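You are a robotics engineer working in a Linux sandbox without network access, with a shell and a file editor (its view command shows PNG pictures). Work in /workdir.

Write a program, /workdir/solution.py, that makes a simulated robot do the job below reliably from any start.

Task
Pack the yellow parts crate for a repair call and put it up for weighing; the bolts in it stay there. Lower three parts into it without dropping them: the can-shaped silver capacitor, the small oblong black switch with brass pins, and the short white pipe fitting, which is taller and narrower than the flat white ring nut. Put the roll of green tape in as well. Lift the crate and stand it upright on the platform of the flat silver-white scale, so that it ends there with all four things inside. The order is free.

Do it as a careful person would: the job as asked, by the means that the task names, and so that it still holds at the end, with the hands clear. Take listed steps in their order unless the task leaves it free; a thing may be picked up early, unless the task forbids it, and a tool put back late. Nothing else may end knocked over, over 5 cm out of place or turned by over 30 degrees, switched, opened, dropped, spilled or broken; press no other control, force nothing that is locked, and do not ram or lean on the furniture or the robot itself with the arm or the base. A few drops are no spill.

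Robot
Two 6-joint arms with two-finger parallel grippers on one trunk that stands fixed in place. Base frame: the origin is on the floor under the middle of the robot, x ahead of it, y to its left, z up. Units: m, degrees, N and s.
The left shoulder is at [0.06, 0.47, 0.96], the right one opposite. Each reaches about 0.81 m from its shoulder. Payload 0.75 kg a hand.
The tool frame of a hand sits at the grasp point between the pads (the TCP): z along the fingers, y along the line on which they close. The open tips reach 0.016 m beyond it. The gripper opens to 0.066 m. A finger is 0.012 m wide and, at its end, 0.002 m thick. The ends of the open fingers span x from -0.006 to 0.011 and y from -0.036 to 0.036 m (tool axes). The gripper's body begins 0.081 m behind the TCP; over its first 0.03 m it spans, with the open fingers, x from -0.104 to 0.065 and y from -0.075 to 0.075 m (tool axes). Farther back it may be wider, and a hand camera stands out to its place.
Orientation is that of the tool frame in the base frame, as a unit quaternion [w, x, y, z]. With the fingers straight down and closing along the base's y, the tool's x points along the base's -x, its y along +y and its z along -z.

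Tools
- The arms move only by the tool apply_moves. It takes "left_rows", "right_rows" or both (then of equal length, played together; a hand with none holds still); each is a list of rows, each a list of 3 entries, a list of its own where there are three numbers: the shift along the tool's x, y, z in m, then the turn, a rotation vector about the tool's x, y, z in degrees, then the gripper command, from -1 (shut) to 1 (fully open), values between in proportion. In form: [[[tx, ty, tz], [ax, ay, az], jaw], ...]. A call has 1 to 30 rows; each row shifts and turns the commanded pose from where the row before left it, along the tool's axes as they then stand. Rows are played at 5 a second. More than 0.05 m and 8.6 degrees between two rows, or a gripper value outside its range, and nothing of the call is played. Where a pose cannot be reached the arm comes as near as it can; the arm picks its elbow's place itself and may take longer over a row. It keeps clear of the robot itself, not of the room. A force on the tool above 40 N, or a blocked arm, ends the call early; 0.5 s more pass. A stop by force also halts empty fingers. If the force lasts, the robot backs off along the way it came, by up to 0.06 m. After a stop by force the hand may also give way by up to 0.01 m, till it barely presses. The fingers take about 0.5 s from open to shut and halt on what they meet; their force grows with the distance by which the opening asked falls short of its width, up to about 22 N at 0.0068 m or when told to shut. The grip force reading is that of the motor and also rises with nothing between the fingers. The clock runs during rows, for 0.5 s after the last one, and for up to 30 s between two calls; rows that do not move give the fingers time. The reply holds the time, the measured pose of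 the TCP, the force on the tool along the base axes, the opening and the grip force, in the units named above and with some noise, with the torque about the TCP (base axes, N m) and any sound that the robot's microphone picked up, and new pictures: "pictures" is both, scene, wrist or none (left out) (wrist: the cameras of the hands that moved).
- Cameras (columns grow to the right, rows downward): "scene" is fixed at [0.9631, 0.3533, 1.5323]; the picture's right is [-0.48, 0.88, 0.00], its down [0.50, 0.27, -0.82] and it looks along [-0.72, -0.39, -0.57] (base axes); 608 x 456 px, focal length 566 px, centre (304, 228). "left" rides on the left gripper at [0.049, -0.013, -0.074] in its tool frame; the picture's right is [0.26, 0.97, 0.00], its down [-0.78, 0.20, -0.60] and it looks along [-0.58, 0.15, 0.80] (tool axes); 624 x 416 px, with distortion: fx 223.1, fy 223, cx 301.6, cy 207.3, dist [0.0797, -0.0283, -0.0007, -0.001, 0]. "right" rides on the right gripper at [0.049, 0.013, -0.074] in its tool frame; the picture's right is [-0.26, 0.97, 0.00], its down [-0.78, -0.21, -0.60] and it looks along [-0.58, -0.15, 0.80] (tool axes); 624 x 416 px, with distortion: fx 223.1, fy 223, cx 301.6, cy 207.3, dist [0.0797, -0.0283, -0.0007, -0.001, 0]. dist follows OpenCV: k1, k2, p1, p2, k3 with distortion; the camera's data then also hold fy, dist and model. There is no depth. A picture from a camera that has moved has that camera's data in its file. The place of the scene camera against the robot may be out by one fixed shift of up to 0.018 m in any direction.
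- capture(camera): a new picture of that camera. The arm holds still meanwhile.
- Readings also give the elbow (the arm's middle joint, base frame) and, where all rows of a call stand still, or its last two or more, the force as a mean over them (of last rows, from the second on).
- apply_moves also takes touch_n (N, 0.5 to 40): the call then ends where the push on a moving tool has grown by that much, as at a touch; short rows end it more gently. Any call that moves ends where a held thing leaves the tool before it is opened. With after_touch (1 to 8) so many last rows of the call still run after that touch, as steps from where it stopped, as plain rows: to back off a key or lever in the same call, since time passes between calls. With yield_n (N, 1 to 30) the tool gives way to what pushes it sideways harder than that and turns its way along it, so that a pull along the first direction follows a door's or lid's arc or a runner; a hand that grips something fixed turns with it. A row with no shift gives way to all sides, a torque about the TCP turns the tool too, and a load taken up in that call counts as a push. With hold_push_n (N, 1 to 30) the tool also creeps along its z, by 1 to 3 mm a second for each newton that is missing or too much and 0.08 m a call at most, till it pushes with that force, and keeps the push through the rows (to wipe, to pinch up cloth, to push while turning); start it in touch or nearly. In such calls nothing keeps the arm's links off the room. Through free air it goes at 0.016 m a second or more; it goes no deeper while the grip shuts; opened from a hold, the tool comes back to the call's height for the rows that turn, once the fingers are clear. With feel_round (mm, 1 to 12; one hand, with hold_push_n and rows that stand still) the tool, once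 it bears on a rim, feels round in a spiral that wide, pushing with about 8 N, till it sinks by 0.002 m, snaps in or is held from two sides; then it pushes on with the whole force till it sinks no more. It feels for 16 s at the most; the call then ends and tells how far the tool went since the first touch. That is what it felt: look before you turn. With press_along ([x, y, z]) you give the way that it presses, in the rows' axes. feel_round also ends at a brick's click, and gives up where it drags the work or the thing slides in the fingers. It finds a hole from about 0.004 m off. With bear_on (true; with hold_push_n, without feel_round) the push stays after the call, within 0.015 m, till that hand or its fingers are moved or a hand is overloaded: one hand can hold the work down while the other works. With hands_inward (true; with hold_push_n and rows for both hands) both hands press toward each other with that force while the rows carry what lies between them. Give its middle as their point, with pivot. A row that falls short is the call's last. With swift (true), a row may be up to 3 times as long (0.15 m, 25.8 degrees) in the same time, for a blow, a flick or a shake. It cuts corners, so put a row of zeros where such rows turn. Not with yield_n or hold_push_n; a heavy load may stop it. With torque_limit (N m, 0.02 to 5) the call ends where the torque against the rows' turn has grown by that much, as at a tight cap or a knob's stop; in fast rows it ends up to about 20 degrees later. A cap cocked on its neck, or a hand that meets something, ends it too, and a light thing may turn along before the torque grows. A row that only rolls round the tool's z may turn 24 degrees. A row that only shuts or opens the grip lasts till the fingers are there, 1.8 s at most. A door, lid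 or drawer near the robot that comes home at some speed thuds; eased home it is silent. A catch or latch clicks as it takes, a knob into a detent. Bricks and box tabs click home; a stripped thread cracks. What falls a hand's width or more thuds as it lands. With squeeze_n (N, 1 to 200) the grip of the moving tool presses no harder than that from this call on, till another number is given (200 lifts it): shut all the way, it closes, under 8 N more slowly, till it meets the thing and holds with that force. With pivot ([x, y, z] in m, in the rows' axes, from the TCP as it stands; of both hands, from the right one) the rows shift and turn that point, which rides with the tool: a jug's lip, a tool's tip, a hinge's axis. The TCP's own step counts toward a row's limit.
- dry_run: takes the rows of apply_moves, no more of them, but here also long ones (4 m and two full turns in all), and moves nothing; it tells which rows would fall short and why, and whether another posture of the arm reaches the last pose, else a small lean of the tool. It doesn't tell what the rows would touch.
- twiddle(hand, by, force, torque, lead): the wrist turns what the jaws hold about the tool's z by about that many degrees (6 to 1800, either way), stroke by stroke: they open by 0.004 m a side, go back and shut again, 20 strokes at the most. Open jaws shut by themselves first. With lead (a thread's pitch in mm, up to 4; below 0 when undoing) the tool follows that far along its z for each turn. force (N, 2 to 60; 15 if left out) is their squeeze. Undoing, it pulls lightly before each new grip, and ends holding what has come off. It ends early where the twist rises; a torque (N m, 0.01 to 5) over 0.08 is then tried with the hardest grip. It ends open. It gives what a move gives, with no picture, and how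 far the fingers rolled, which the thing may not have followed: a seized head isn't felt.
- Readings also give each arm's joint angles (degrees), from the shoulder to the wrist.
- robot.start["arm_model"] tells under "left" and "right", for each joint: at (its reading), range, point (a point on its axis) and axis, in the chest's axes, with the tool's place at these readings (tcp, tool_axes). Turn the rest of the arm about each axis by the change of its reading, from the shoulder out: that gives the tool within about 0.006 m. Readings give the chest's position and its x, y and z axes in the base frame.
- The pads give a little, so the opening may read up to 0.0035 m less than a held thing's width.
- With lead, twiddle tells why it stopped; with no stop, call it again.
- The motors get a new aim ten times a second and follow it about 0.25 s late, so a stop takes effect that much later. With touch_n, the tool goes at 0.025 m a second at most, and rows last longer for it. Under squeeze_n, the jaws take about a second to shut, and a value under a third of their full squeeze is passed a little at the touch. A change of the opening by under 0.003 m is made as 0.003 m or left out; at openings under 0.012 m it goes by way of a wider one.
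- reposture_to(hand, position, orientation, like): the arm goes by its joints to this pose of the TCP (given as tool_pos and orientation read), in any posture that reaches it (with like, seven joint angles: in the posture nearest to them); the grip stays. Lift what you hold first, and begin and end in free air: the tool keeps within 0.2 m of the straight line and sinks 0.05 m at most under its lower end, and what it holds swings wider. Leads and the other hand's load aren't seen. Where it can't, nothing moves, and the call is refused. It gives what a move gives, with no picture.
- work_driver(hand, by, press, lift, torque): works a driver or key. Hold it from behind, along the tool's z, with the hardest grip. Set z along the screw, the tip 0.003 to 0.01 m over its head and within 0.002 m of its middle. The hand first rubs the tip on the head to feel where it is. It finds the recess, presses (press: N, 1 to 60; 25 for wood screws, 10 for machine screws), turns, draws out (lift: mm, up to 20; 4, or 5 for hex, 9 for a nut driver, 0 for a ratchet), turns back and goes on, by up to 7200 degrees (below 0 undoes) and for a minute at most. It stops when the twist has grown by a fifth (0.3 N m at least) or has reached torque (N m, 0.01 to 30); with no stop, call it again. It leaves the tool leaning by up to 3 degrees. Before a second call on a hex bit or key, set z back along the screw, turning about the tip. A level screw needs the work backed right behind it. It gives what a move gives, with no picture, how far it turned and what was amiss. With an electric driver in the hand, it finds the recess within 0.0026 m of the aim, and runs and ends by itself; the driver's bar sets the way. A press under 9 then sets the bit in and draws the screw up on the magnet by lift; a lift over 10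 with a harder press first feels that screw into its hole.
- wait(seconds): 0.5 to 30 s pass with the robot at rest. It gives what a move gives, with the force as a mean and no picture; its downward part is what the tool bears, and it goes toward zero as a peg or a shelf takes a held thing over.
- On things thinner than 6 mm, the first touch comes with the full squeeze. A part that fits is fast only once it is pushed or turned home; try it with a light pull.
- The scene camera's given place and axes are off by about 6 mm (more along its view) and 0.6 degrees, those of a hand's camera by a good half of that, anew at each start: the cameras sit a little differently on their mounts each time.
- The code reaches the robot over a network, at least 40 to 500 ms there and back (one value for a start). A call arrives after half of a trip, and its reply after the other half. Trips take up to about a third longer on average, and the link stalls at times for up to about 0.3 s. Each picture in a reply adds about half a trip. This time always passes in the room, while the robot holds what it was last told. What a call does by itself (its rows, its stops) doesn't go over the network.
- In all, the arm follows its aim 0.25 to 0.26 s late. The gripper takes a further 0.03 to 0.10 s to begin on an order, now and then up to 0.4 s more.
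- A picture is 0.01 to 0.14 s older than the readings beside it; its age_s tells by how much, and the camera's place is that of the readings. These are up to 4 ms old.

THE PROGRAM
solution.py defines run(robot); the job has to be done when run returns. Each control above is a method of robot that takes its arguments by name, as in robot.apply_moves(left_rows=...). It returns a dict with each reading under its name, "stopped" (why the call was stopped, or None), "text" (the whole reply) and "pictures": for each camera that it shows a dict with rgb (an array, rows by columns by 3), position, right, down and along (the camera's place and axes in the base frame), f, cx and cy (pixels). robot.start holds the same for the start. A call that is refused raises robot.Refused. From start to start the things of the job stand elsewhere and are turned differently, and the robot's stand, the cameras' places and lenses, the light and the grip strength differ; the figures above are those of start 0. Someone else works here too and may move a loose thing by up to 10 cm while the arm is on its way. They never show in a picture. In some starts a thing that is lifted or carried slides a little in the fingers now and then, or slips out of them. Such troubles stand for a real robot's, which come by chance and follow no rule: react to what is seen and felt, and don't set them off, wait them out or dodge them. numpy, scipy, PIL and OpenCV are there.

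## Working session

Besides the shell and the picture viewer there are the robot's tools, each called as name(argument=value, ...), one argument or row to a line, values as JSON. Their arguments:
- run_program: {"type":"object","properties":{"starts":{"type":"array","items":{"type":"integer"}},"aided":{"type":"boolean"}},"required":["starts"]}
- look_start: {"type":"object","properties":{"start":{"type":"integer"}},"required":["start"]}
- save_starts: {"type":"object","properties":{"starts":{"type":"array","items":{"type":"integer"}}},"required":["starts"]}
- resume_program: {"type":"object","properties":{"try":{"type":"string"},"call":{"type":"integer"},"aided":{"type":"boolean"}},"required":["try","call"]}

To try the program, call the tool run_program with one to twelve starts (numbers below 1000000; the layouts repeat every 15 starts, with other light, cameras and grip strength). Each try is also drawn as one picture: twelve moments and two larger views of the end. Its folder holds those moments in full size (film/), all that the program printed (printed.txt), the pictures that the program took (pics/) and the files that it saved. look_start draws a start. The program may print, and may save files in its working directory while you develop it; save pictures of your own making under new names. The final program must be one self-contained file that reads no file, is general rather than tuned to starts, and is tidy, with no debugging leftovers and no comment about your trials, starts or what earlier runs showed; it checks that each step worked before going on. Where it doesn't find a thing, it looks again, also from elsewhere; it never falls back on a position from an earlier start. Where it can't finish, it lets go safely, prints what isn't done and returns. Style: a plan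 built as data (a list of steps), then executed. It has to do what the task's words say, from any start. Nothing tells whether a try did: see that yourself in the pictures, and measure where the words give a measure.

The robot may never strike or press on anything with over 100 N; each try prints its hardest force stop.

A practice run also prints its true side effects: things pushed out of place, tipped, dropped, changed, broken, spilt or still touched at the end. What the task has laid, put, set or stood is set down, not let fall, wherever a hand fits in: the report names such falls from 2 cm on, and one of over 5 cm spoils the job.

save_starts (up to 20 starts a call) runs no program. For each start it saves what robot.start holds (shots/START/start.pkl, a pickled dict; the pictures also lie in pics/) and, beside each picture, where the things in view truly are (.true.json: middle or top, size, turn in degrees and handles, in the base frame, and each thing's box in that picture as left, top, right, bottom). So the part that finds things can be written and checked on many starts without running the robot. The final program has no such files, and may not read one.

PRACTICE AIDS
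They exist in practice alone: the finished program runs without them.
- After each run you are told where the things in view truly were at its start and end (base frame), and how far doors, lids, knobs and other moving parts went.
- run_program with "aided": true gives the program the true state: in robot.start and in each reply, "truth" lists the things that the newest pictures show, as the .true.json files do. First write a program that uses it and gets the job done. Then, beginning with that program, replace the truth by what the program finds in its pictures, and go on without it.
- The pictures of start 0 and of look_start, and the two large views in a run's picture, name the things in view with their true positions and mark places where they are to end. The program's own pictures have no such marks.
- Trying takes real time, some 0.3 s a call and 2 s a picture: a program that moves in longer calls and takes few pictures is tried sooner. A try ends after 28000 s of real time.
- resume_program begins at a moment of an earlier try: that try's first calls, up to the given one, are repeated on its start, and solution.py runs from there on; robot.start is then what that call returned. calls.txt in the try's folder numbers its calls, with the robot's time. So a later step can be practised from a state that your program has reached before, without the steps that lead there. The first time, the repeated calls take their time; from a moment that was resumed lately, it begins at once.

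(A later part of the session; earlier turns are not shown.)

```bash
cd /workdir; cat src/10_view.py src/20_arm.py
```

```text
# ---------------------------------------------------------------------------------------------
# Finding shapes in pictures
# ---------------------------------------------------------------------------------------------

HALF_TURN = frame(rotation=spin(z=180))
# How loosely a pose is known: three shifts and three turns.
FIXED, RESTING, LEVEL = np.zeros(6), (0.006, 0.006, 0, 0, 0, 3), (0.02, 0.02, 0, 0, 0, 15)
HELD, TUMBLED = (0.004, 0.004, 0.004, 6, 6, 6), (0.01, 0.01, 0.008, 8, 8, 10)
SWAYING = (0.008, 0.008, 0.002, 5, 5, 5)
# How far a fit looks for the edges in each of its rounds, in pixels.
CLOSELY, WIDELY = (6, 4, 3, 3), (24, 16, 10, 6, 4, 3)


def sample(image, pixels):
    """The image's values at an array of pixels of two dimensions; 0 outside it."""
    pixels = np.clip(pixels, -1e4, 1e4).astype(np.float32)
    return cv2.remap(image, pixels[..., 0], pixels[..., 1], cv2.INTER_LINEAR)


def camera_pose(picture):
    axes = np.c_[picture["right"], picture["down"], picture["along"]]
    return frame(picture["position"], Rotation.from_matrix(axes).as_matrix())


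@dataclass
class Match:
    """A shape fitted to a picture."""
    shape: Shape
    pose: np.ndarray
    correction: tuple = (0,) * 6   # the change to the camera's pose that goes with it
    support: float = 0.0           # the share of the visible edge samples that lie on an edge in the picture
    visible: float = 0.0           # the share of the edge samples that are in sight
    marked: bool = False           # whether the shape's marks show

    def good(self, support=0.6, visible=0.5):
        return self.marked and self.support >= support and self.visible >= visible

    @property
    def quality(self):
        return self.marked + self.support * self.visible ** 0.5


class View:
    """One picture without its lens distortion.

    `error` is how far the camera is known to be from its given pose (three shifts, three turns about
    the pivot); it is shared with later pictures of that camera.  `doubt` is how wrong that may still be.
    `askew` is how the camera sits on its mount, in its own axes.
    """

    def __init__(self, picture, pivot, error, doubt, askew=np.eye(4)):
        self.given, self.given_pivot = camera_pose(picture) @ askew, frame(pivot)
        self.error, self.doubt = error, np.array(doubt, float)
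        self.correct(np.zeros(6))
        self.f, self.centre = picture["f"], np.array([picture["cx"], picture["cy"]]) - 0.5
        self.rgb = picture["rgb"].astype(np.float32)
        self.clear = np.ones(self.rgb.shape[:2], np.float32)
        self.blinds = []
        if "dist" in picture:
            wanted = np.array([[self.f, 0, self.centre[0]], [0, self.f, self.centre[1]], [0, 0, 1]])
            lens = wanted.copy()
            lens[1, 1] = picture["fy"]
            maps = cv2.initUndistortRectifyMap(lens, np.array(picture["dist"]), None, wanted,
                                               self.clear.shape[::-1], cv2.CV_32FC1)
            self.rgb = cv2.remap(self.rgb, *maps, cv2.INTER_CUBIC, borderMode=cv2.BORDER_REPLICATE)
            self.clear = cv2.remap(self.clear, *maps, cv2.INTER_NEAREST)
        self.tones = tones_of(cv2.GaussianBlur(self.rgb, (0, 0), 0.6))

    def correct(self, change):
        self.error += change
        pivot = nudged(self.given_pivot, self.error)
        self.pose, self.pivot = pivot @ inverse(self.given_pivot) @ self.given, pivot[:3, 3]

    def pixels(self, points, pose=np.eye(4)):
        """Where points, given in the frame of the pose, lie in the picture."""
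        seen = carry(inverse(self.pose) @ pose, points)
        return self.centre + self.f * seen[..., :2] / np.maximum(seen[..., 2:], 1e-4)

    def rays(self, pixels):
        flat = (np.asarray(pixels, float) - self.centre) / self.f
        return np.concatenate([flat, np.ones_like(flat[..., :1])], -1) @ self.pose[:3, :3].T

    def on_level(self, pixels, z):
        """The points at height z that these pixels show."""
        rays = self.rays(pixels)
        return self.pose[:3, 3] + rays * ((z - self.pose[2, 3]) / np.minimum(rays[..., 2:], -1e-3))

    def eye_in(self, pose):
        return carry(inverse(pose), self.pose[:3, 3])

    def silhouette(self, solids, pose):
        """Roughly the pixels that show these solids."""
        height, width = self.clear.shape
        coarse = np.dstack(np.meshgrid(np.arange(1, width, 3), np.arange(1, height, 3)))
        rays = self.rays(coarse).reshape(-1, 3) @ pose[:3, :3]
        hit = np.any([np.isfinite(solid.crossing(self.eye_in(pose), rays)) for solid in solids], 0)
        return cv2.resize(hit.reshape(coarse.shape[:2]).astype(np.uint8), (width, height), interpolation=cv2.INTER_NEAREST)

    def cover(self, solids, pose, margin):
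        """Leave out the pixels that show these solids, and a margin round them."""
        self.clear[cv2.dilate(self.silhouette(solids, pose), np.ones((2 * margin + 1,) * 2, np.uint8)) > 0] = 0

    def behind(self, blinds):
        """The same view, with these solids, each with its pose, hiding what lies behind them."""
        view = copy(self)
        view.blinds = self.blinds + blinds
        return view

    def in_sight(self, points, pose):
        """Which points lie in the clear part of the picture and not behind one of the blinds."""
        seen = sample(self.clear, self.pixels(points, pose)[None])[0] > 0.99
        for solid, place in self.blinds:
            eye = self.eye_in(place)
            seen &= solid.crossing(eye, carry(inverse(place) @ pose, points) - eye) > 1
        return seen

    def normals(self, points, outward, pose):
        """The edges' outward normals in the picture."""
        pixels = self.pixels(points, pose)
        along = unit(self.pixels(points + 1e-4 * unit(np.cross(outward, points - self.eye_in(pose))), pose) - pixels)
        normals = along[:, ::-1] * [1, -1]
        return normals * np.sign(np.sum(normals * (self.pixels(points + 1e-4 * outward, pose) - pixels), 1))[:, None]

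    def marks_show(self, shape, pose):
        for mark in shape.marks:
            high, low = (sample(self.tones, self.pixels(points, pose)[None])[0, self.in_sight(points, pose), mark.tone]
                         for points in (mark.high, mark.low))
            if not len(high) or not len(low) or np.median(high) - np.quantile(low, mark.share) < mark.step:
                return False
        return True

    def measure(self, shape, pose, reach):
        """Look for the shape's edges within so many pixels of where the pose puts them.

        Gives the edge points that were found, their pixels and normals, how many were in sight and
        how many there are.
        """
        points, outward, tones, signs = shape.seen_from(self.eye_in(pose))
        pixels, normals = self.pixels(points, pose), self.normals(points, outward, pose)
        offsets = np.arange(-reach - 2.0, reach + 3.0)
        lines = pixels[:, None] + normals[:, None] * offsets[:, None]
        across = (normals[:, ::-1] * [1, -1])[:, None]
        rows = np.arange(len(points))
        values = sum(sample(self.tones, lines + k * across) for k in (-1, 0, 1))[rows, :, tones] / 3
        clear = sample(self.clear, lines) > 0.99
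        drop = (values[:, :-2] - values[:, 2:]) * (clear[:, :-2] & clear[:, 2:])
        drop = np.where(signs[:, None] == 0, np.abs(drop), drop * signs[:, None])
        best = 1 + np.argmax(drop[:, 1:-1] * (1 - 0.4 * (offsets[2:-2] / reach) ** 2), 1)
        before, peak, after = (drop[rows, best + k] for k in (-1, 0, 1))
        offset = offsets[best + 1] + np.clip((before - after) / 2 / np.minimum(before - 2 * peak + after, -1e-4), -1, 1)
        visible = self.in_sight(points, pose) & clear[:, reach + 1:reach + 4].all(1)
        targets = pixels + normals * offset[:, None]
        sideways = (sample(self.tones, targets[:, None] + across) - sample(self.tones, targets[:, None] - across))
        found = visible & (peak > 0.2) & (np.abs(sideways[rows, 0, tones]) < 0.6 * peak)
        return points[found], targets[found], normals[found], int(visible.sum()), len(points)

    def fit(self, shape, pose, looseness, reaches=CLOSELY):
        """Move the shape (by about `looseness`) and the camera (by about its doubt) till the edges agree."""
        spread, state, pivot = np.r_[self.doubt, looseness], np.zeros(12), frame(self.pivot)

        def apparent():
            change = state * spread
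            return pivot @ inverse(nudged(pivot, change[:6])) @ nudged(pose, change[6:])

        for reach in reaches:
            points, targets, normals, visible, total = self.measure(shape, apparent(), reach)
            noise = max(0.7, reach / 5)
            for _ in range(3 if len(points) > 5 else 0):
                now = apparent()
                pixels, world = self.pixels(points, now), carry(now, points)
                misses = np.sum((pixels - targets) * normals, 1)
                slope = np.c_[self.f * normals, -np.sum((pixels - self.centre) * normals, 1)] @ self.pose[:3, :3].T
                slope /= ((world - self.pose[:3, 3]) @ self.pose[:3, 2])[:, None]
                jacobian = spread * np.c_[-slope, -np.radians(np.cross(world - self.pivot, slope)),
                                          slope, np.radians(np.cross(world - now[:3, 3], slope))]
                weights = min(1, 40 / len(points)) / (noise ** 2 + misses ** 2)
                state -= np.linalg.solve(jacobian.T @ (jacobian * weights[:, None]) + np.eye(12),
                                         jacobian.T @ (weights * misses) + state)
        now, change = apparent(), state * spread
        misses = np.sum((self.pixels(points, now) - targets) * normals, 1)
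        tolerance = max(1.2, 0.001 * self.f / np.linalg.norm(self.eye_in(now)))
        return Match(shape, nudged(pose, change[6:]), change[:6], np.sum(np.abs(misses) < tolerance) / max(visible, 1),
                     visible / total, self.marks_show(shape, now))

    def refit(self, shape, pose, looseness, near=CLOSELY, far=WIDELY):
        """The fit that keeps near the pose, unless one that looks farther is clearly better."""
        near, far = (self.fit(shape, pose, looseness, reaches) for reaches in (near, far))
        return far if far.support > near.support + 0.1 else near

    def search(self, shape, area, z, looseness=LEVEL, count=12):
        """Matches of the shape, standing at height z anywhere in the area (x from, to, y from, to)."""
        extent = max(shape.size[:2])
        step = 0.006 if extent > 0.06 else 0.003
        yaws = np.arange(0, max(shape.yaw_range, 1), 6 if extent > 0.06 else 15)
        slopes = {}
        guesses = []
        xs, ys = np.arange(area[0], area[1], step), np.arange(area[2], area[3], step)
        for tile_xs in np.array_split(xs, 1 + int(np.ptp(xs) / 0.125)):
            for tile_ys in np.array_split(ys, 1 + int(np.ptp(ys) / 0.125)):
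                spots = np.stack(np.meshgrid(tile_xs, tile_ys, [z]), -1).reshape(-1, 3)
                if extent < 0.06:
                    spots = spots[self.in_sight(spots + [0, 0, shape.size[2]], np.eye(4))]
                if len(spots):
                    middle = spots.mean(0)
                    blur = max(1, round(0.6 * step * self.f / np.linalg.norm(middle - self.pose[:3, 3])))
                    if blur not in slopes:
                        slopes[blur] = self.slopes(blur)
                    for yaw in yaws:
                        scores = self.agreement(shape, frame(middle, spin(z=yaw)), spots - middle, slopes[blur])
                        guesses.append((scores.max(), *spots[scores.argmax()], yaw))
        chosen = []
        for _, x, y, _, yaw in sorted(guesses, reverse=True):
            if len(chosen) < count and all(np.hypot(x - u, y - v) > extent / 2 or abs(wrapped(yaw - w)) > 100
                                           for u, v, w in chosen):
                chosen.append((x, y, yaw))
        matches = [self.fit(shape, standing(x, y, yaw, z), looseness) for x, y, yaw in chosen]
        if matches and shape.yaw_range == 360:
            matches.append(self.fit(shape, max(matches, key=lambda match: match.quality).pose @ HALF_TURN, looseness))
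        return matches

    def slopes(self, blur):
        """The direction in which each tone falls, shortened where it hardly does; indexed tone, row, column."""
        smooth = cv2.GaussianBlur(self.tones, (0, 0), blur)
        falls = -np.stack(np.gradient(smooth, axis=(1, 0)), -1) * blur
        falls *= (self.clear[..., None] / (np.linalg.norm(falls, axis=-1) + 0.08))[..., None]
        return np.pad(np.moveaxis(falls, 2, 0), ((0, 0), (1, 1), (1, 1), (0, 0)))

    def agreement(self, shape, pose, shifts, slopes):
        """How well the shape's edges run along the picture's, for each shift of the pose."""
        points, outward, tones, signs = shape.seen_from(self.eye_in(pose))
        points, outward, tones, signs = (part[::max(1, len(signs) // 48)] for part in (points, outward, tones, signs))
        pixels = self.pixels(carry(pose, points) + shifts[:, None]) + 1.5
        pixels = np.clip(pixels, 0, np.array(slopes.shape[2:0:-1]) - 1).astype(int)
        along = np.einsum("spi,pi->sp", slopes[tones, pixels[..., 1], pixels[..., 0]], self.normals(points, outward, pose))
        return np.mean(np.where(signs == 0, along ** 2, signs * along * np.abs(along)), 1)


def best_of(matches, support=0.55, visible=0.5):
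    good = [match for match in matches if match and match.good(support, visible)]
    return max(good, key=lambda match: match.quality, default=None)


def best_match(view, shapes, area, levels=(BENCH_Z,), support=0.55, visible=0.5, looseness=LEVEL):
    """The best good match of one of the shapes in the area, or None."""
    return best_of([match for shape in shapes for z in levels for match in view.search(shape, area, z, looseness)],
                   support, visible)


# ---------------------------------------------------------------------------------------------
# The arms
# ---------------------------------------------------------------------------------------------

FULL_GAP, EMPTY_GAP = 0.066, 0.002
PAD = frame((0.0035, 0, 0.01))          # the point that grips, in the tool's frame
FINGER = [((-0.001, 0.0087), (0, 0.0015), 0.016), ((-0.0135, 0.0161), (0.0033, 0.0169), -0.02),   # sections: x, y, z
          ((-0.025, 0.024), (0.005, 0.032), -0.05), ((-0.025, 0.024), (0.006, 0.03), -0.081)]
UPPER_ARM, FOREARM, WRIST = 0.3059, 0.3, 0.1997
PLAY = np.array([0.18, 1.05, 0.35])     # by so much waist, shoulder and elbow trail their command either way
SAG = np.array([0.0, -0.6, 0.0])        # and by so much the command has to bear their weight
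POINTING_DOWN = np.diag([-1.0, 1.0, -1.0])
HAND_BODY = [box((-0.02, 0.005), (-0.075, 0.075), (-0.081, -0.105)), box((0.005, 0.03), (-0.075, 0.075), (-0.081, -0.1)),
             box((0.03, 0.067), (-0.028, 0.028), (-0.073, -0.1)), box((-0.04, 0.04), (-0.04, 0.04), (-0.135, -0.23)),
             *([(x, y, z) for x, z in profile for y in (-0.025, 0.025)] for profile in (
                 ((-0.02, -0.098), (-0.04, -0.098), (-0.064, -0.122), (-0.02, -0.135)),
                 ((-0.064, -0.122), (-0.103, -0.102), (-0.114, -0.124), (-0.075, -0.145))))]


class Trouble(Exception):
    """A step did not go as planned."""


class Lost(Trouble):
    """A thing is not to be seen from anywhere."""


def fingers(gap, sections=FINGER, spacing=0.011):
    return [Solid(*(box(xs, side * (gap / 2 + np.array(ys)), [z]) for xs, ys, z in sections), spacing=spacing)
            for side in (1, -1)]


def points_of(solids):
    return np.vstack([np.vstack([solid.corners, solid.points]) for solid in solids])


BODY_POINTS = points_of(Solid(corners, spacing=0.011) for corners in HAND_BODY)


def hand_points(gap):
    return np.vstack([points_of(fingers(gap)), BODY_POINTS])


def tool_axes(yaw=0.0, forward=0.0, aside=0.0):
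    """Fingers down and closing along y, then tipped toward +y and toward +x, then turned by the yaw."""
    return spin(z=yaw) @ spin(y=np.negative(forward)) @ spin(x=aside) @ POINTING_DOWN


class Arm:
    """One arm: its readings, how far they are off, and what it holds."""

    def __init__(self, name, start):
        self.name, self.side = name, 1 if name == "left" else -1
        self.shoulder = np.array([0.06, 0.47 * self.side, 0.96])
        self.rest = frame((0.3, 0.42 * self.side, 1.1), tool_axes())
        self.error, self.play = np.zeros(6), np.zeros(3)
        self.opening = self.release = FULL_GAP
        self.load = None   # a Match in the tool's frame
        self.note(start)
        self.askew = self.mounting(start["pictures"][name])

    def mounting(self, picture):
        """How the camera sits askew on the hand, told from where the fingertips show."""
        roots = fingers(self.gap, [((-0.015, 0.0175), (0.002, 0.018), -0.019), FINGER[2]])
        tips = Shape((0.02, 0.05, 0.02), 0, [Outline(fingers(self.gap, FINGER[:2], 0.0012), DARK, hidden_by=roots)])
        view = View(picture, self.read[:3, 3], np.zeros(6), FIXED)
        match = view.fit(tips, self.read, (0.0035, 0.0035, 0.0035, 0.35, 0.35, 0.35), (30, *WIDELY))
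        trace('mount', match, self.read, view)
        return inverse(view.pose) @ self.read @ inverse(match.pose) @ view.pose if match.good() else np.eye(4)

    def note(self, reply):
        rotation = Rotation.from_quat(np.roll(reply[f"{self.name}_orientation"], -1))
        self.read = frame(reply[f"{self.name}_tool_pos"], rotation.as_matrix())
        self.gap, self.elbow = reply[f"{self.name}_finger_gap"], np.array(reply[f"{self.name}_elbow"])

    @property
    def pose(self):
        return nudged(self.read, self.error)

    @property
    def jaw(self):
        return 2 * self.opening / FULL_GAP - 1

    def points(self):
        """The hand and what it holds, in the tool's frame."""
        held = [carry(self.load.pose, points_of([self.load.shape.hull]))] if self.load else []
        return np.vstack([hand_points(self.gap), *held])

    def blinds(self):
        """Rough solids for the upper arm, the forearm and the hand."""
        girth, wrist = box(*[(-0.035, 0.035)] * 3), carry(self.pose, (0, 0, -WRIST))
        limbs = [Solid(self.elbow + girth, end + girth, spacing=1) for end in (self.shoulder, wrist)]
        return [*((limb, np.eye(4)) for limb in limbs), (Solid(self.points(), spacing=1), self.pose)]

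    def joints(self, poses):
        """The angles of waist, shoulder and elbow for tool poses as read, and the wrist's distance."""
        x, y, z = np.moveaxis(poses[..., :3, 3] - WRIST * poses[..., :3, 2] - self.shoulder, -1, 0)
        distance = np.sqrt(x ** 2 + y ** 2 + z ** 2)
        bend = np.arccos(np.minimum(distance / (UPPER_ARM + FOREARM), 1))
        return np.degrees([np.arctan2(y, x), np.arctan2(np.hypot(x, y), z) - bend, 2 * bend]), distance

    def overreach(self, poses):
        """How far the poses lie beyond what the arm reaches, in metres; below 0 within."""
        poses = nudged(poses, -self.error)
        (waist, shoulder, elbow), distance = self.joints(poses)
        forearm = spin(z=waist) @ spin(y=shoulder + elbow)
        wrist = np.swapaxes(forearm, -1, -2) @ poses[..., :3, :3]
        pitch = np.degrees(np.arccos(np.clip(wrist[..., 2, 2], -1, 1)))
        roll = np.degrees(np.arctan2(wrist[..., 2, 1], -wrist[..., 2, 0]))
        return np.max([distance - 0.598, 0.24 - distance, (pitch - 122) * 0.002, (12 - pitch) * 0.002,
                       (np.abs(roll) - 160) * 0.002], 0)

    def command_for(self, pose):
        """The command under which the arm, with its joints' friction and sag, comes to read this pose."""
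        (waist, shoulder, _), _ = self.joints(pose)
        axis, lag = spin(z=waist)[:, 1], SAG + self.play
        elbow = self.shoulder + spin(*axis * shoulder)[:, 2] * UPPER_ARM
        for point, turn in ((elbow, axis * lag[2]), (self.shoulder, axis * lag[1]), (self.shoulder, (0, 0, lag[0]))):
            pose = frame(point, spin(*turn)) @ frame(-point) @ pose
        return pose

    def rows(self, poses):
        rows, command, angles = [], self.command_for(self.read), self.joints(self.read)[0]
        for pose in poses:
            pose = nudged(pose, -self.error)
            change = self.joints(pose)[0] - angles
            moving = np.abs(change) > 0.05
            angles, self.play = angles + change * moving, np.where(moving, PLAY * np.sign(change), self.play)
            step = inverse(command) @ self.command_for(pose)
            shift, turn = step[:3, 3], turn_of(step)
            shift, turn = (part * min(1, most / (np.linalg.norm(part) + 1e-9)) for part, most in ((shift, 0.049), (turn, 8.5)))
            command = command @ frame(shift, spin(*turn))
            rows.append([shift.tolist(), turn.tolist(), self.jaw])
        return rows


class Body:
    """The robot's two arms and its cameras."""

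    def __init__(self, robot):
        self.robot = robot
        self.arms = [Arm(name, robot.start) for name in ("left", "right")]
        self.scene_error = np.zeros(6)

    def play(self, rows):
        try:
            reply = self.robot.apply_moves(**{f"{arm.name}_rows": rows[arm] for arm in rows}, pictures="none")
        except self.robot.Refused as refusal:
            raise Trouble(str(refusal)) from refusal
        for arm in self.arms:
            arm.note(reply)
        if reply["stopped"]:
            for arm in rows:
                arm.play = np.zeros(3)
            raise Trouble(reply["stopped"])
        if any(arm.load and arm.gap < EMPTY_GAP for arm in rows):
            raise Trouble("the fingers are empty")

    def pause(self):
        reply = self.robot.wait(seconds=1)
        for arm in self.arms:
            arm.note(reply)

    def follow(self, paths, stride=0.028):
        """Take each arm through its poses, all in step, by at most a stride in a row."""
        fine = {arm: [arm.pose] for arm in paths}
        for goals in zip(*paths.values()):
            legs = [difference(goal, fine[arm][-1]) for arm, goal in zip(paths, goals)]
            count = int(np.ceil(max(max(np.linalg.norm(leg[:3]) / stride, np.linalg.norm(leg[3:]) / 5.5, 0.5)
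                                    for leg in legs)))
            for arm, leg in zip(paths, legs):
                fine[arm] += [nudged(fine[arm][-1], leg * k / count) for k in range(1, count + 1)]
        for first in range(1, max(map(len, fine.values())), 30):
            self.play({arm: arm.rows(fine[arm][first:first + 30]) for arm in paths})

    def settle(self, goals, tolerance=0.002):
        """Make up what the soft joints left undone."""
        for _ in range(3):
            misses = {arm: np.linalg.norm(difference(goal, arm.pose)[:3]) for arm, goal in goals.items()}
            if max(misses.values()) > tolerance:
                self.follow({arm: [goal] for arm, goal in goals.items() if misses[arm] > tolerance}, 0.01)
        if max(misses.values()) > 0.012:
            raise Trouble("the hand does not get where it should")

    def grip(self, arms, opening):
        for arm in arms:
            arm.opening = opening
        self.play({arm: [[[0, 0, 0], [0, 0, 0], arm.jaw]] for arm in arms})

    def look(self, arm, doubt=(0.004, 0.004, 0.004, 1, 1, 1)):
        picture = self.robot.capture(camera=arm.name)["pictures"][arm.name]
        arm.error[:3] *= 0.8   # what earlier postures showed holds only in part
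        view = View(picture, arm.read[:3, 3], arm.error, doubt, arm.askew)
        view.cover(fingers(arm.gap), arm.pose, 4)
        return view

    def overlook(self, doubt=FIXED):
        picture = self.robot.capture(camera="scene")["pictures"]["scene"]
        view = View(picture, picture["position"], self.scene_error, doubt)
        return view.behind([blind for arm in self.arms for blind in arm.blinds()])
```

```bash
cd /workdir; cat src/30_plan.py src/90_run.py; cat dev/trace.py
```

```text
# ---------------------------------------------------------------------------------------------
# Choosing grasps, places and ways.  A cost of 1 weighs like a fall of one millimetre.
# ---------------------------------------------------------------------------------------------

SAFE_Z = BENCH_Z + 0.165   # above this nothing is in the way
STAND_OFF = frame((0, 0, -0.055))   # a grasp is aimed from this far back
HOPELESS = 90


def lack(room, wanted):
    """The cost of having less room than wanted; it grows steeply where none is left."""
    return 24 * np.maximum(1 - room / wanted, 0) ** 2 + HOPELESS * np.clip(1 - room / (0.25 * wanted), 0, None)


def room_of(poses, points, blocks):
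    """The least distance from the points to the blocks, for each pose."""
    cloud = carry(poses.astype(np.float32), points.astype(np.float32))
    return np.min([block.distance(cloud).min(1) for block in blocks], 0)


def strain(arm, poses):
    return lack(0.005 - arm.overreach(poses), 0.016)


def minimise(cost, samples, spread, rounds, brood=12):
    """A random search that scatters new samples ever closer round the best ones.  Gives the best and its cost."""
    random, costs = np.random.default_rng(0), cost(samples)
    for k in range(rounds):
        best = np.argsort(costs)[:8]
        fresh = np.repeat(samples[best], brood, 0)
        fresh += random.normal(size=fresh.shape) * spread * 0.75 ** k
        samples, costs = np.vstack([samples[best], fresh]), np.r_[costs[best], cost(fresh)]
    return samples[costs.argmin()], costs.min()


def way_out(arm, pose, points, blocks):
    """Poses that lead up from the pose to the safe height, within reach and clear of the blocks."""
    path, scale = [], np.array([0.004, 0.004, 0.003, 3.5, 3.5, 3.0])
    while carry(pose, points)[:, 2].min() < SAFE_Z and len(path) < 30:
        def cost(swerves):
            poses = nudged(pose, swerves + [0, 0, 0.012, 0, 0, 0])
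            return (lack(room_of(poses, points, blocks), 0.016) + strain(arm, poses)
                    + 0.4 * np.sum((swerves / scale) ** 2, 1))

        swerve = np.zeros((1, 6))
        swerve = minimise(cost, swerve, scale * [1, 1, 0, 1, 1, 1], 4 if cost(swerve) > 0.3 else 0, brood=8)[0]
        pose = nudged(pose, swerve + [0, 0, 0.012, 0, 0, 0])
        path.append(pose)
    return path


def way_across(arm, start, goal, points):
    """Poses from start to goal that keep to the safe height and lean as far as the reach needs."""
    leg = difference(goal, start)
    count = int(max(np.linalg.norm(leg[:3]) / 0.027, np.linalg.norm(leg[3:]) / 5.3)) + 1
    path = []
    for k in range(1, count):
        pose = between(start, goal, k / count)
        outward = unit(pose[:3, 3] - arm.shoulder)
        turns = np.arange(0, 40.0)[:, None] * np.r_[0, 0, 0, unit(np.cross(pose[:3, 2], outward))]
        poses = nudged(pose, turns)
        poses[:, 2, 3] += np.maximum(SAFE_Z - carry(poses, points)[..., 2].min(1), 0)
        path.append(poses[np.argmin(np.maximum(arm.overreach(poses), -0.003))])
    return path + [goal]


def vantage(arm, point):
    """A pose at the safe height, as upright as the reach allows, whose fingers point at the point."""
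    forward, aside = box(np.arange(0, 56, 5.0), np.arange(-40, 41, 5.0), [0])[:, :2].T
    axes = tool_axes(0, forward, aside)
    poses = frame(point + axes[..., 2] * (SAFE_Z + 0.025 - point[2]) / axes[:, 2:, 2], axes)
    return poses[np.argmin(20 * strain(arm, poses) + 2 * forward + np.abs(aside))]


def grasp_for(arm, thing, grip, forward, blocks):
    """The best tool pose for this grip and forward lean, and its cost."""
    yaws = np.arange(-180, 180, 10.0) if thing.shape.round else np.array([0, 180.0])
    yaw, aside = box(yaws, np.arange(-16, 17, 4.0) * (not thing.shape.tippy), [0])[:, :2].T
    pads = frame(grip.point, tool_axes(0 if thing.shape.round else yaw, forward, aside))
    poses = thing.pose @ frame(rotation=spin(z=yaw * thing.shape.round)) @ pads @ inverse(PAD)
    points, cost = hand_points(grip.opening), 0.6 * np.abs(aside) + 0.02 * np.abs(wrapped(yaw + yaw_of(thing.pose)))
    for share in (0, 0.5, 1):
        there = poses @ between(np.eye(4), STAND_OFF, share)
        cost += (strain(arm, there) + lack(room_of(there, points, blocks), 0.02)) / 2
    cost += lack(carry(poses, points)[..., 2].min(1) - BENCH_Z + 0.001, 0.005)
    return poses[cost.argmin()], cost.min()


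class Packing:
    """The inside of the crate as a place to put things."""

    CELL = 0.002
    CELLS = box(np.arange(-0.07, 0.071, CELL), np.arange(-0.114, 0.115, CELL), [FLOOR_Z]).reshape(71, 115, 3)

    def __init__(self):
        self.pose = None
        self.things = {}   # Matches in the crate's frame
        self.bare = np.zeros(self.CELLS.shape[:2], bool)

    def walls(self):
        return [Block(self.pose @ frame(foot), size) for foot, size in CRATE_WALLS]

    def contents(self):
        return [thing.shape.block(self.pose @ thing.pose) for thing in self.things.values()]

    def divide(self):
        """A thin wall across the middle, which keeps two hands at the crate apart."""
        return Block(self.pose, (0.3, 0.004, 0.5))

    def spans(self, pose):
        return CRATE.block(self.pose).gaps(pose[:3, 3])[0] < 0

    def facing(self, pose):
        """The crate's pose, or that turned half round, whichever has its x away from the robot."""
        return pose if pose[0, 0] > 0 else pose @ HALF_TURN

    def orient(self, view):
        """Turn the crate's pose end for end if its silhouette then agrees better with what is yellow."""
        yellow = view.tones[..., YELLOW] > 0.8
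        self.pose = min((self.pose, self.pose @ HALF_TURN),
                        key=lambda pose: np.sum(view.clear * (view.silhouette(CRATE.edges[0].solids, pose) != yellow)))

    def note_floor(self, view):
        """Remember where the picture shows bare floor; the bolts show as narrow dark spots."""
        view = view.behind([block.blind() for block in self.contents()])
        seen = view.in_sight(self.CELLS.reshape(-1, 3), self.pose).reshape(self.bare.shape)
        green = sample(view.rgb, view.pixels(self.CELLS, self.pose))[..., 1]
        self.bare[seen] = (green > 0.88 * cv2.morphologyEx(green, cv2.MORPH_CLOSE, np.ones((9, 9), np.uint8)))[seen]

    def recognise(self, view, name):
        """The best match of the thing inside, however it lies, or None."""
        matches = [match for shape in SHAPES[name]
                   for match in view.search(shape, around(self.pose, 0.11), self.pose[2, 3] + BOLTS_Z, TUMBLED, 8)
                   if self.spans(match.pose)]
        matches = sorted(matches, key=lambda match: -match.quality)[:4]
        return best_of(matches + [view.fit(match.shape, match.pose, TUMBLED, WIDELY[1:]) for match in matches], 0.4, 0.35)

    def bare_radius(self, places):
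        radius = cv2.distanceTransform(np.pad(self.bare, 1).astype(np.uint8), cv2.DIST_L2, 5) * self.CELL
        return sample(radius, ((places - self.CELLS[0, 0, :2]) / self.CELL + 1)[None, :, ::-1])[0]

    def place_for(self, arm, load, opening, wanted):
        """The best tool pose in which to let go of the load, near the wanted place if it can be, and its cost."""
        shape, walls, contents = load.shape, self.walls(), self.contents()
        wanted = np.array(wanted) * np.sign(self.pose[0, 0])
        hand, hull = hand_points(opening), points_of([shape.hull])
        square = wrapped(yaw_of(self.pose), 180) - yaw_of(inverse(load.pose) @ frame(rotation=POINTING_DOWN))

        def judged(samples):
            x, y, lift, tilt_x, tilt_y, yaw = samples.T
            poses = frame(carry(self.pose, np.c_[x, y, 0 * x]), spin(tilt_x, tilt_y) @ spin(z=square + yaw))
            bare = self.bare_radius(samples[:, :2])
            floor = self.pose[2, 3] + np.where(shape.tippy & (bare > shape.radius - 0.001), FLOOR_Z, BOLTS_Z)
            cloud = carry(poses, hull)
            rise, rest = floor - cloud[..., 2].min(1), floor
            middles = carry(poses, np.array([[0, 0, shape.size[2] / 2]]))[:, 0]
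            for block in contents:
                top = block.pose[2, 3] + block.size[2]
                rise = np.maximum(rise, np.where(block.gaps(cloud)[0] < 0.004, top - cloud[..., 2], 0).max(1))
                rest = np.where(block.gaps(middles)[0] < -0.01, np.maximum(rest, top), rest)
            rise += np.abs(lift)
            poses[:, 2, 3] += rise
            tools = poses @ inverse(load.pose)
            fall = middles[:, 2] + rise - rest - shape.size[2] / 2
            cost = (1000 * np.maximum(fall, 0) + 3000 * np.maximum(fall - 0.012, 0) + 500 * (rest - floor)
                    + 100 * np.linalg.norm(samples[:, :2] - wanted, axis=1)
                    + 400 * np.clip(np.abs(y - wanted[1]) - 0.04, 0, 0.05) + 0.1 * np.hypot(tilt_x, tilt_y)
                    + HOPELESS * ((np.abs(x) > 0.07) | (np.abs(y) > 0.11))
                    + lack(room_of(poses, hull, walls), 0.008) + lack(room_of(tools, hand, walls + contents), 0.013)
                    + lack(carry(tools, hand)[..., 2].min(1) - floor + 0.003, 0.005)
                    + strain(arm, tools) + strain(arm, shifted(tools, (0, 0, 0.03))) / 2)
            if shape.tippy:
                cost += (2 * np.hypot(tilt_x, tilt_y) + 1500 * np.clip(shape.radius + 0.005 - bare, 0, 0.012)
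                         + 1000 * (rest - floor))
            return tools, cost

        limits = np.array([0.045, 0.09, 0.01, 0, 0, 45] if shape.tippy else [0.04, 0.085, 0.015, 30, 12, 45])
        found = []
        for yaw, narrow in ((0, 0.2), (65, 1), (-65, 1)):
            samples = np.random.default_rng(1).uniform(-1, 1, (700, 6)) * limits * [1, 1, 1, 1, 1, narrow]
            found.append(minimise(lambda batch: judged(batch)[1], samples + [0, 0, 0, 0, 0, yaw],
                                  np.array([0.008, 0.012, 0.004, 5, 4, 8]), 9))
            if found[-1][1] < 12:
                break
        best, cost = min(found, key=lambda result: result[1])
        return judged(best[None])[0][0], cost


def pinch_for(arm, crate, goal, blocks):
    """The best tool pose for pinching the crate's near wall, from where it stands to the goal, and its cost."""
    along, lean = box(np.arange(0.04, 0.081, 0.005), np.arange(20, 56, 2.5), [0])[:, :2].T
    pads = frame(np.c_[0 * along - 0.0728, arm.side * along, 0 * along + 0.1], tool_axes(-90.0 * arm.side, lean))
    holds = pads @ inverse(PAD)
    poses, points = crate.facing(crate.pose) @ holds, hand_points(0.03)
    cost = (lack(room_of(poses, points, crate.walls()), 0.01) + lack(room_of(poses, points, blocks), 0.015)
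            + strain(arm, poses) + strain(arm, shifted(crate.facing(goal), (0, 0, 0.03)) @ holds)
            + 0.1 * np.abs(lean - 35) + 100 * np.abs(along - 0.055))
    return poses[cost.argmin()], cost.min()


# ---------------------------------------------------------------------------------------------
# The plan
# ---------------------------------------------------------------------------------------------

@dataclass(frozen=True)
class Step:
    words: str
    skill: object
    arguments: tuple = ()
    vital: bool = False   # without it, the later steps cannot be done


PACKING = [Step("put the switch into the crate", Job.pack, ("switch", (0.02, 0.02))),
           Step("put the tape into the crate", Job.pack, ("tape", (0.03, -0.04))),
           Step("put the capacitor into the crate", Job.pack, ("capacitor", (0.03, 0.085))),
           Step("put the fitting into the crate", Job.pack, ("fitting", (-0.03, -0.075)))]
PLAN = [Step("find the crate", Job.find_crate, vital=True),
        Step("look over the bench", Job.survey),
        Step("find the scale", Job.find_scale, vital=True),
        *PACKING,
        *PACKING,   # a second round for what was out of sight or hemmed in at first
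        Step("stand the crate on the scale", Job.weigh)]


def succeeds(job, words, action, attempts):
    """Try the action till it works, with the hands brought clear after each failure."""
    for _ in range(attempts):
        try:
            action()
            return True
        except Lost as trouble:
            print(f"TROUBLE {words}: {trouble}")
            break
        except Trouble as trouble:
            print(f"TROUBLE {words}: {trouble}")
        for _ in range(3):
            with suppress(Trouble):
                job.recover()
                break
    return False


def run(robot):
    job, done = Job(robot), set()
    for step in PLAN:
        if step in done:
            continue
        print('STEP', step.words)
        if succeeds(job, step.words, lambda: step.skill(job, *step.arguments), attempts=4):
            done.add(step)
        elif not succeeds(job, "put the part back", job.put_back, attempts=3) or step.vital:
            break
    left = [step.words for step in dict.fromkeys(PLAN) if step not in done]
    print("Not done: " + "; ".join(left) if left else "The packed crate stands on the scale.")


import builtins, pickle, zlib
_count = [0]
_log = open('log.txt', 'w')
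def print(*a):
    builtins.print(*a, file=_log, flush=True)
    if str(a[0]).split()[0] in ('TROUBLE', 'Not', 'The'): builtins.print(*a)
def trace(tag, match, expected, view, crate=None):
    _count[0] += 1
    K = [1e3, 1e3, 1e3, 1, 1, 1]
    if match is None:
        print(f'{_count[0]:3d} {tag} none'); P = None
    else:
        d = difference(match.pose, expected) * K if expected is not None else np.zeros(0)
        print(f'{_count[0]:3d} {tag} {match.support:.2f}/{match.visible:.2f}/{int(match.marked)}', match.pose[:3, 3].round(3), round(yaw_of(match.pose)),
              'd', d.round().astype(int), 'c', (match.correction * K).round(1), 'e', (view.error * K).round(1))
        P = frame(view.pivot) @ inverse(nudged(frame(view.pivot), match.correction)) @ match.pose
    im = (view.rgb * (0.6 + 0.4 * view.clear[..., None])).clip(0, 255).astype(np.uint8)
    if P is not None:
        for u in view.pixels(match.shape.seen_from(view.eye_in(P))[0], P).round().astype(int):
            if 0 <= u[0] < im.shape[1] and 0 <= u[1] < im.shape[0]: im[u[1], u[0]] = (255, 0, 0)
    cv2.putText(im, f'{_count[0]} {tag}', (4, 18), 0, 0.6, (0, 255, 255), 2)
    cv2.imwrite(f't{_count[0]:03d}.jpg', im[..., ::-1], [cv2.IMWRITE_JPEG_QUALITY, 90])
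    pickle.dump(dict(tag=tag, png=cv2.imencode('.png', np.dstack([view.rgb.clip(0, 255), view.clear * 255]).astype(np.uint8))[1], pose=view.pose, pivot=view.pivot, f=view.f,
                     centre=view.centre, doubt=view.doubt, expected=expected, found=None if match is None else match.pose,
                     crate=crate and crate.pose, things=crate and {n: (t.shape.size, t.shape.radius, t.pose) for n, t in crate.things.items()}), open(f'v{_count[0]:03d}.pkl', 'wb'))
np.set_printoptions(precision=4, suppress=True, linewidth=200)
```

```bash
cd /workdir; sed -n 1,250p src/40_job.py
```

```text
# ---------------------------------------------------------------------------------------------
# The job
# ---------------------------------------------------------------------------------------------

BENCH_AREA = (0.18, 0.7, -0.52, 0.52)
LOOKOUTS = [(0.52, 0.0), (0.56, 0.2), (0.36, 0.24), (0.42, 0.42), (0.56, -0.24), (0.36, -0.24), (0.42, -0.42)]
SCENE_DOUBT, HAND_DOUBT = (0.015, 0.015, 0.015, 0.6, 0.6, 0.6), (0.005, 0.005, 0.006, 3, 3, 3)   # at the start
PINCH_OPENING = 0.03
HOVER = 0.027   # the crate is carried this far over the platform
STANDS = [standing(-0.018, 0.005, -10, 0), standing(0, 0.03, 0, 0)]   # on the platform; both keep off the button


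class Job:
    """What is known of the bench, and the skills that the plan is made of."""

    def __init__(self, robot):
        self.body = Body(robot)
        self.crate = Packing()
        self.scale = None
        self.stand = None      # how the crate is to stand on the platform
        self.loose = {}        # Matches of the things that lie outside the crate
        self.taken = None      # the name of the thing in hand, and the pose it was taken from
        self.let_go = set()    # the names of the things that have been let go in the crate
        self.carrying = False  # whether the hands hold the crate

    # ----- Moving among the things -----

    def fixtures(self):
        blocks = [Block(standing(0.5, 0, z=0), (1, 1, BENCH_Z - 0.015))]
        if self.scale is not None:
            blocks.append(SCALE.block(self.scale))
        return blocks + (self.crate.walls() if self.crate.pose is not None else [])

    def things(self, but=None):
        return [thing.shape.block(thing.pose) for name, thing in self.loose.items() if name != but] + self.crate.contents()

    def climb(self, arm, pose, points, also=()):
        """The way up from a pose.  Things that the hand straddles there are left straight behind."""
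        others = [block for block in self.things() if block.distance(carry(pose, points)).min() > 0.003]
        return way_out(arm, pose, points, [*self.fixtures(), *others, *also])

    def descent(self, arm, goal, points, also=()):
        return np.array(self.climb(arm, goal, points, also)[::-1] + [goal])

    def rise(self, arm, also=()):
        self.body.follow({arm: self.climb(arm, arm.pose, arm.points(), also)}, 0.014)

    def cross(self, arm, goal):
        self.rise(arm)
        self.body.follow({arm: way_across(arm, arm.pose, goal, arm.points())})

    def park(self, but=None):
        for arm in self.body.arms:
            if arm is not but and apart(arm.pose, arm.rest) > 0.05:
                self.cross(arm, arm.rest)

    def travel(self, arm, goal):
        """Go over everything to a pose at the safe height, with the other arm out of the way."""
        self.park(but=arm)
        self.cross(arm, goal)

    # ----- Looking -----

    def screened(self, view):
        """The view with the crate's walls as blinds."""
        return view.behind([wall.blind() for wall in self.crate.walls()])

    def look(self, arm):
        """A picture of the hand's camera.  What the hand holds is measured anew, and then left out."""
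        view = self.body.look(arm)
        if arm.load:
            doubt, view.doubt = view.doubt, FIXED
            match = view.refit(arm.load.shape, arm.pose @ arm.load.pose, HELD)
            trace('held', match, arm.pose @ arm.load.pose, view)
            if match.support > 0.45:
                arm.load = replace(match, pose=inverse(arm.pose) @ match.pose)
            view.doubt = doubt
            view.cover([arm.load.shape.hull], arm.pose @ arm.load.pose, 5)
        return view

    def face(self, point, arm=None):
        """Point a hand's camera at the point.  Gives the arm."""
        arm = arm or min(self.body.arms, key=lambda arm: np.linalg.norm(point - arm.shoulder))
        self.travel(arm, vantage(arm, point))
        return arm

    def views_of_bench(self, scene_doubt=FIXED):
        """Pictures from more and more places."""
        self.park()
        yield self.body.overlook(scene_doubt)
        for x, y in LOOKOUTS:
            yield self.look(self.face(np.array([x, y, BENCH_Z])))

    def watch_crate(self, looseness=RESTING):
        """Follow the crate with the scene camera, unless an arm hides it.  Gives how far it seems to have moved."""
        view, old = self.body.overlook(), self.crate.pose
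        if self.scale is not None and self.level_under_crate() > BENCH_Z:   # the scale mirrors the crate's foot
            view = view.behind([Block(shifted(old, (0, 0, -0.01)), (0.08, 0.123, 0.025)).blind()])
        match = view.fit(CRATE, old, looseness, WIDELY[1:])
        trace('watch', match, old, view)
        if match.support < 0.65:
            found = view.search(CRATE, around(old, 0.13), old[2, 3], np.maximum(looseness, LEVEL))
            match = best_of(found, match.support + 0.15, 0.3) or match
            trace('watch2', match, old, view)
        if match.good(0.55, 0.2):
            self.crate.pose = CRATE.turned_like(match.pose, old)
        return CRATE.shift_between(self.crate.pose, old)

    def sight_crate(self, arm):
        """A picture of the hand's camera, by which the hand's pose is tied to the crate's if its outline shows."""
        view = self.look(arm)
        match = view.refit(CRATE, self.crate.pose, FIXED, WIDELY[1:], (40, *WIDELY))
        trace('crate', match, self.crate.pose, view)
        if match.good(0.35, 0.03) and np.linalg.norm((arm.error + match.correction)[:3]) < 0.022:
            view.correct(match.correction)
        elif match.visible > 0.1:
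            raise Trouble("the crate is not where it was")
        return self.screened(view)

    def find_large(self, shape, views):
        """The pose of the crate or the scale and the view that shows it best.  It ends at one that leaves no doubt."""
        found = []
        for view in views:
            match = best_match(view, [shape], BENCH_AREA, visible=0.4)
            trace('large', match, None, view)
            if match:
                found.append((match, view))
                if match.support > 0.8:
                    break
        if not found:
            raise Lost("it is not to be seen")
        match, view = max(found, key=lambda sighting: sighting[0].support)
        view.correct(match.correction)
        return match.pose, view

    def find_crate(self):
        """Find the crate, and learn from it how far each camera is off."""
        self.crate.pose, view = self.find_large(CRATE, self.views_of_bench(SCENE_DOUBT))
        self.crate.orient(view)
        for arm, looseness in zip(self.body.arms, (LEVEL, RESTING)):
            view = self.body.look(self.face(self.crate.pose[:3, 3] - [0.03, 0, 0], arm), HAND_DOUBT)
            match = best_of((view.fit(CRATE, self.crate.pose @ frame((0, along, 0)), looseness, (40, *WIDELY))
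                             for along in (0, 0.01, -0.01)), 0.45, 0.25)
            trace('first', match, self.crate.pose, view)
            if not match:
                raise Trouble(f"the {arm.name} hand does not see the crate")
            view.correct(match.correction)
            self.crate.pose = match.pose
            self.crate.note_floor(self.screened(view))
        self.park()
        view = self.body.overlook(SCENE_DOUBT)
        match = view.fit(CRATE, self.crate.pose, FIXED, WIDELY)
        trace('tie', match, self.crate.pose, view)
        if not match.good(0.6, 0.4) or np.linalg.norm(match.correction[:3]) > 0.045:
            raise Trouble("the cameras disagree about the crate")
        view.correct(match.correction)

    def find_scale(self):
        self.scale, _ = self.find_large(SCALE, map(self.screened, self.views_of_bench()))

    def survey(self):
        """Note where the things seem to be, to go there and to keep clear of them."""
        view = self.screened(self.body.overlook())
        for name, shapes in SHAPES.items():
            match = best_match(view, shapes[:1], BENCH_AREA, support=0.38)
            trace(name, match, None, view)
            if match:
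                self.loose[name] = match

    def level_under(self, points):
        """The height of the scale if one of the points lies over it, or else that of the bench."""
        return BENCH_Z + SCALE.size[2] * (SCALE.block(self.scale).gaps(points)[0].min() < 0)

    def spot(self, view, name, pose, radius):
        """The thing, if it lies outside the crate within the radius of the pose."""
        view, area = self.screened(view), around(pose, radius)
        levels = sorted({BENCH_Z, self.level_under(carry(pose, patch(radius, radius, 0)))})
        for shapes in (SHAPES[name][:1], SHAPES[name]):
            match = best_of(match for shape in shapes for z in levels for match in view.search(shape, area, z)
                            if z == self.level_under(match.pose[:3, 3]) and not self.crate.spans(match.pose))
            if match:
                trace(name, match, pose, view)
                return match
        trace(name, None, pose, view)
        return None

    def seen_inside(self, name, guess):
        """Look into the crate for the thing, from either side, and note how it lies."""
        found = None
        for arm in sorted(self.body.arms, key=lambda arm: -apart(arm.pose, arm.rest)):
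            view = self.sight_crate(self.face(np.r_[guess[:2, 3], self.crate.pose[2, 3] + 0.04], arm))
            match = self.crate.recognise(view, name)
            trace('inside', match, guess, view, self.crate)
            found = best_of([found, match], 0.4 if name in self.let_go else 0.6, 0.35)
            if found and found.support > 0.6:
                break
        if found:
            self.crate.things[name] = replace(found, pose=inverse(self.crate.pose) @ found.pose)
            self.crate.note_floor(view)
            print('noted', name, SHAPES[name].index(found.shape), round(tilt_of(found.pose)), self.crate.things[name].pose[:3, 3].round(3))
        return bool(found)

    def guesses(self, name):
        """Poses near which the thing may be, the likeliest first."""
        if name in self.loose:
            yield self.loose.pop(name).pose
        for count, view in enumerate(self.views_of_bench()):
            for shapes in (SHAPES[name][:1], SHAPES[name][1:]):
                match = best_match(self.screened(view), shapes, BENCH_AREA, support=0.45)
                trace('guess', match, None, view)
                if match:
                    yield match.pose
            if count == 0:
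                yield self.crate.pose

    def locate(self, name):
        """Find the thing, outside the crate or in it, and see it from close by.  Its neighbours are looked over too."""
        for guess in self.guesses(name):
            if self.crate.spans(guess):
                if self.seen_inside(name, guess):
                    return
                continue
            view = self.look(self.face(guess[:3, 3]))
            match = self.spot(view, name, guess, 0.03) or self.spot(view, name, guess, 0.13)
            if match:
                view.correct(match.correction)
                for other, thing in self.loose.items():
                    if apart(thing.pose, match.pose) < 0.2:
                        self.loose[other] = self.spot(view, other, thing.pose, 0.03) or thing
                self.loose[name] = match
                return
        raise Lost(f"the {name} is not to be seen")

    # ----- Packing -----

    def choose_grasp(self, name, place):
        """The arm, the grip and the thing's pose in the hand that serve best for both taking it and putting it in."""
        thing, blocks = self.loose[name], self.fixtures() + self.things(but=name)
        grasps = [(*grasp_for(arm, thing, grip, forward, blocks), arm, grip)
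                  for arm in self.body.arms for grip in thing.shape.grips for forward in (10, 0, 20, 32, 45)]
        best, least = None, 2 * HOPELESS
        for pose, cost, arm, grip in sorted(grasps, key=lambda grasp: round(grasp[1] / 3)):
            if cost < min(HOPELESS, least - 4):
                load = replace(thing, pose=inverse(pose) @ thing.pose)
                cost += self.crate.place_for(arm, load, grip.release, place)[1]
                if cost < least:
                    best, least = (arm, grip, load), cost
        if not best:
```

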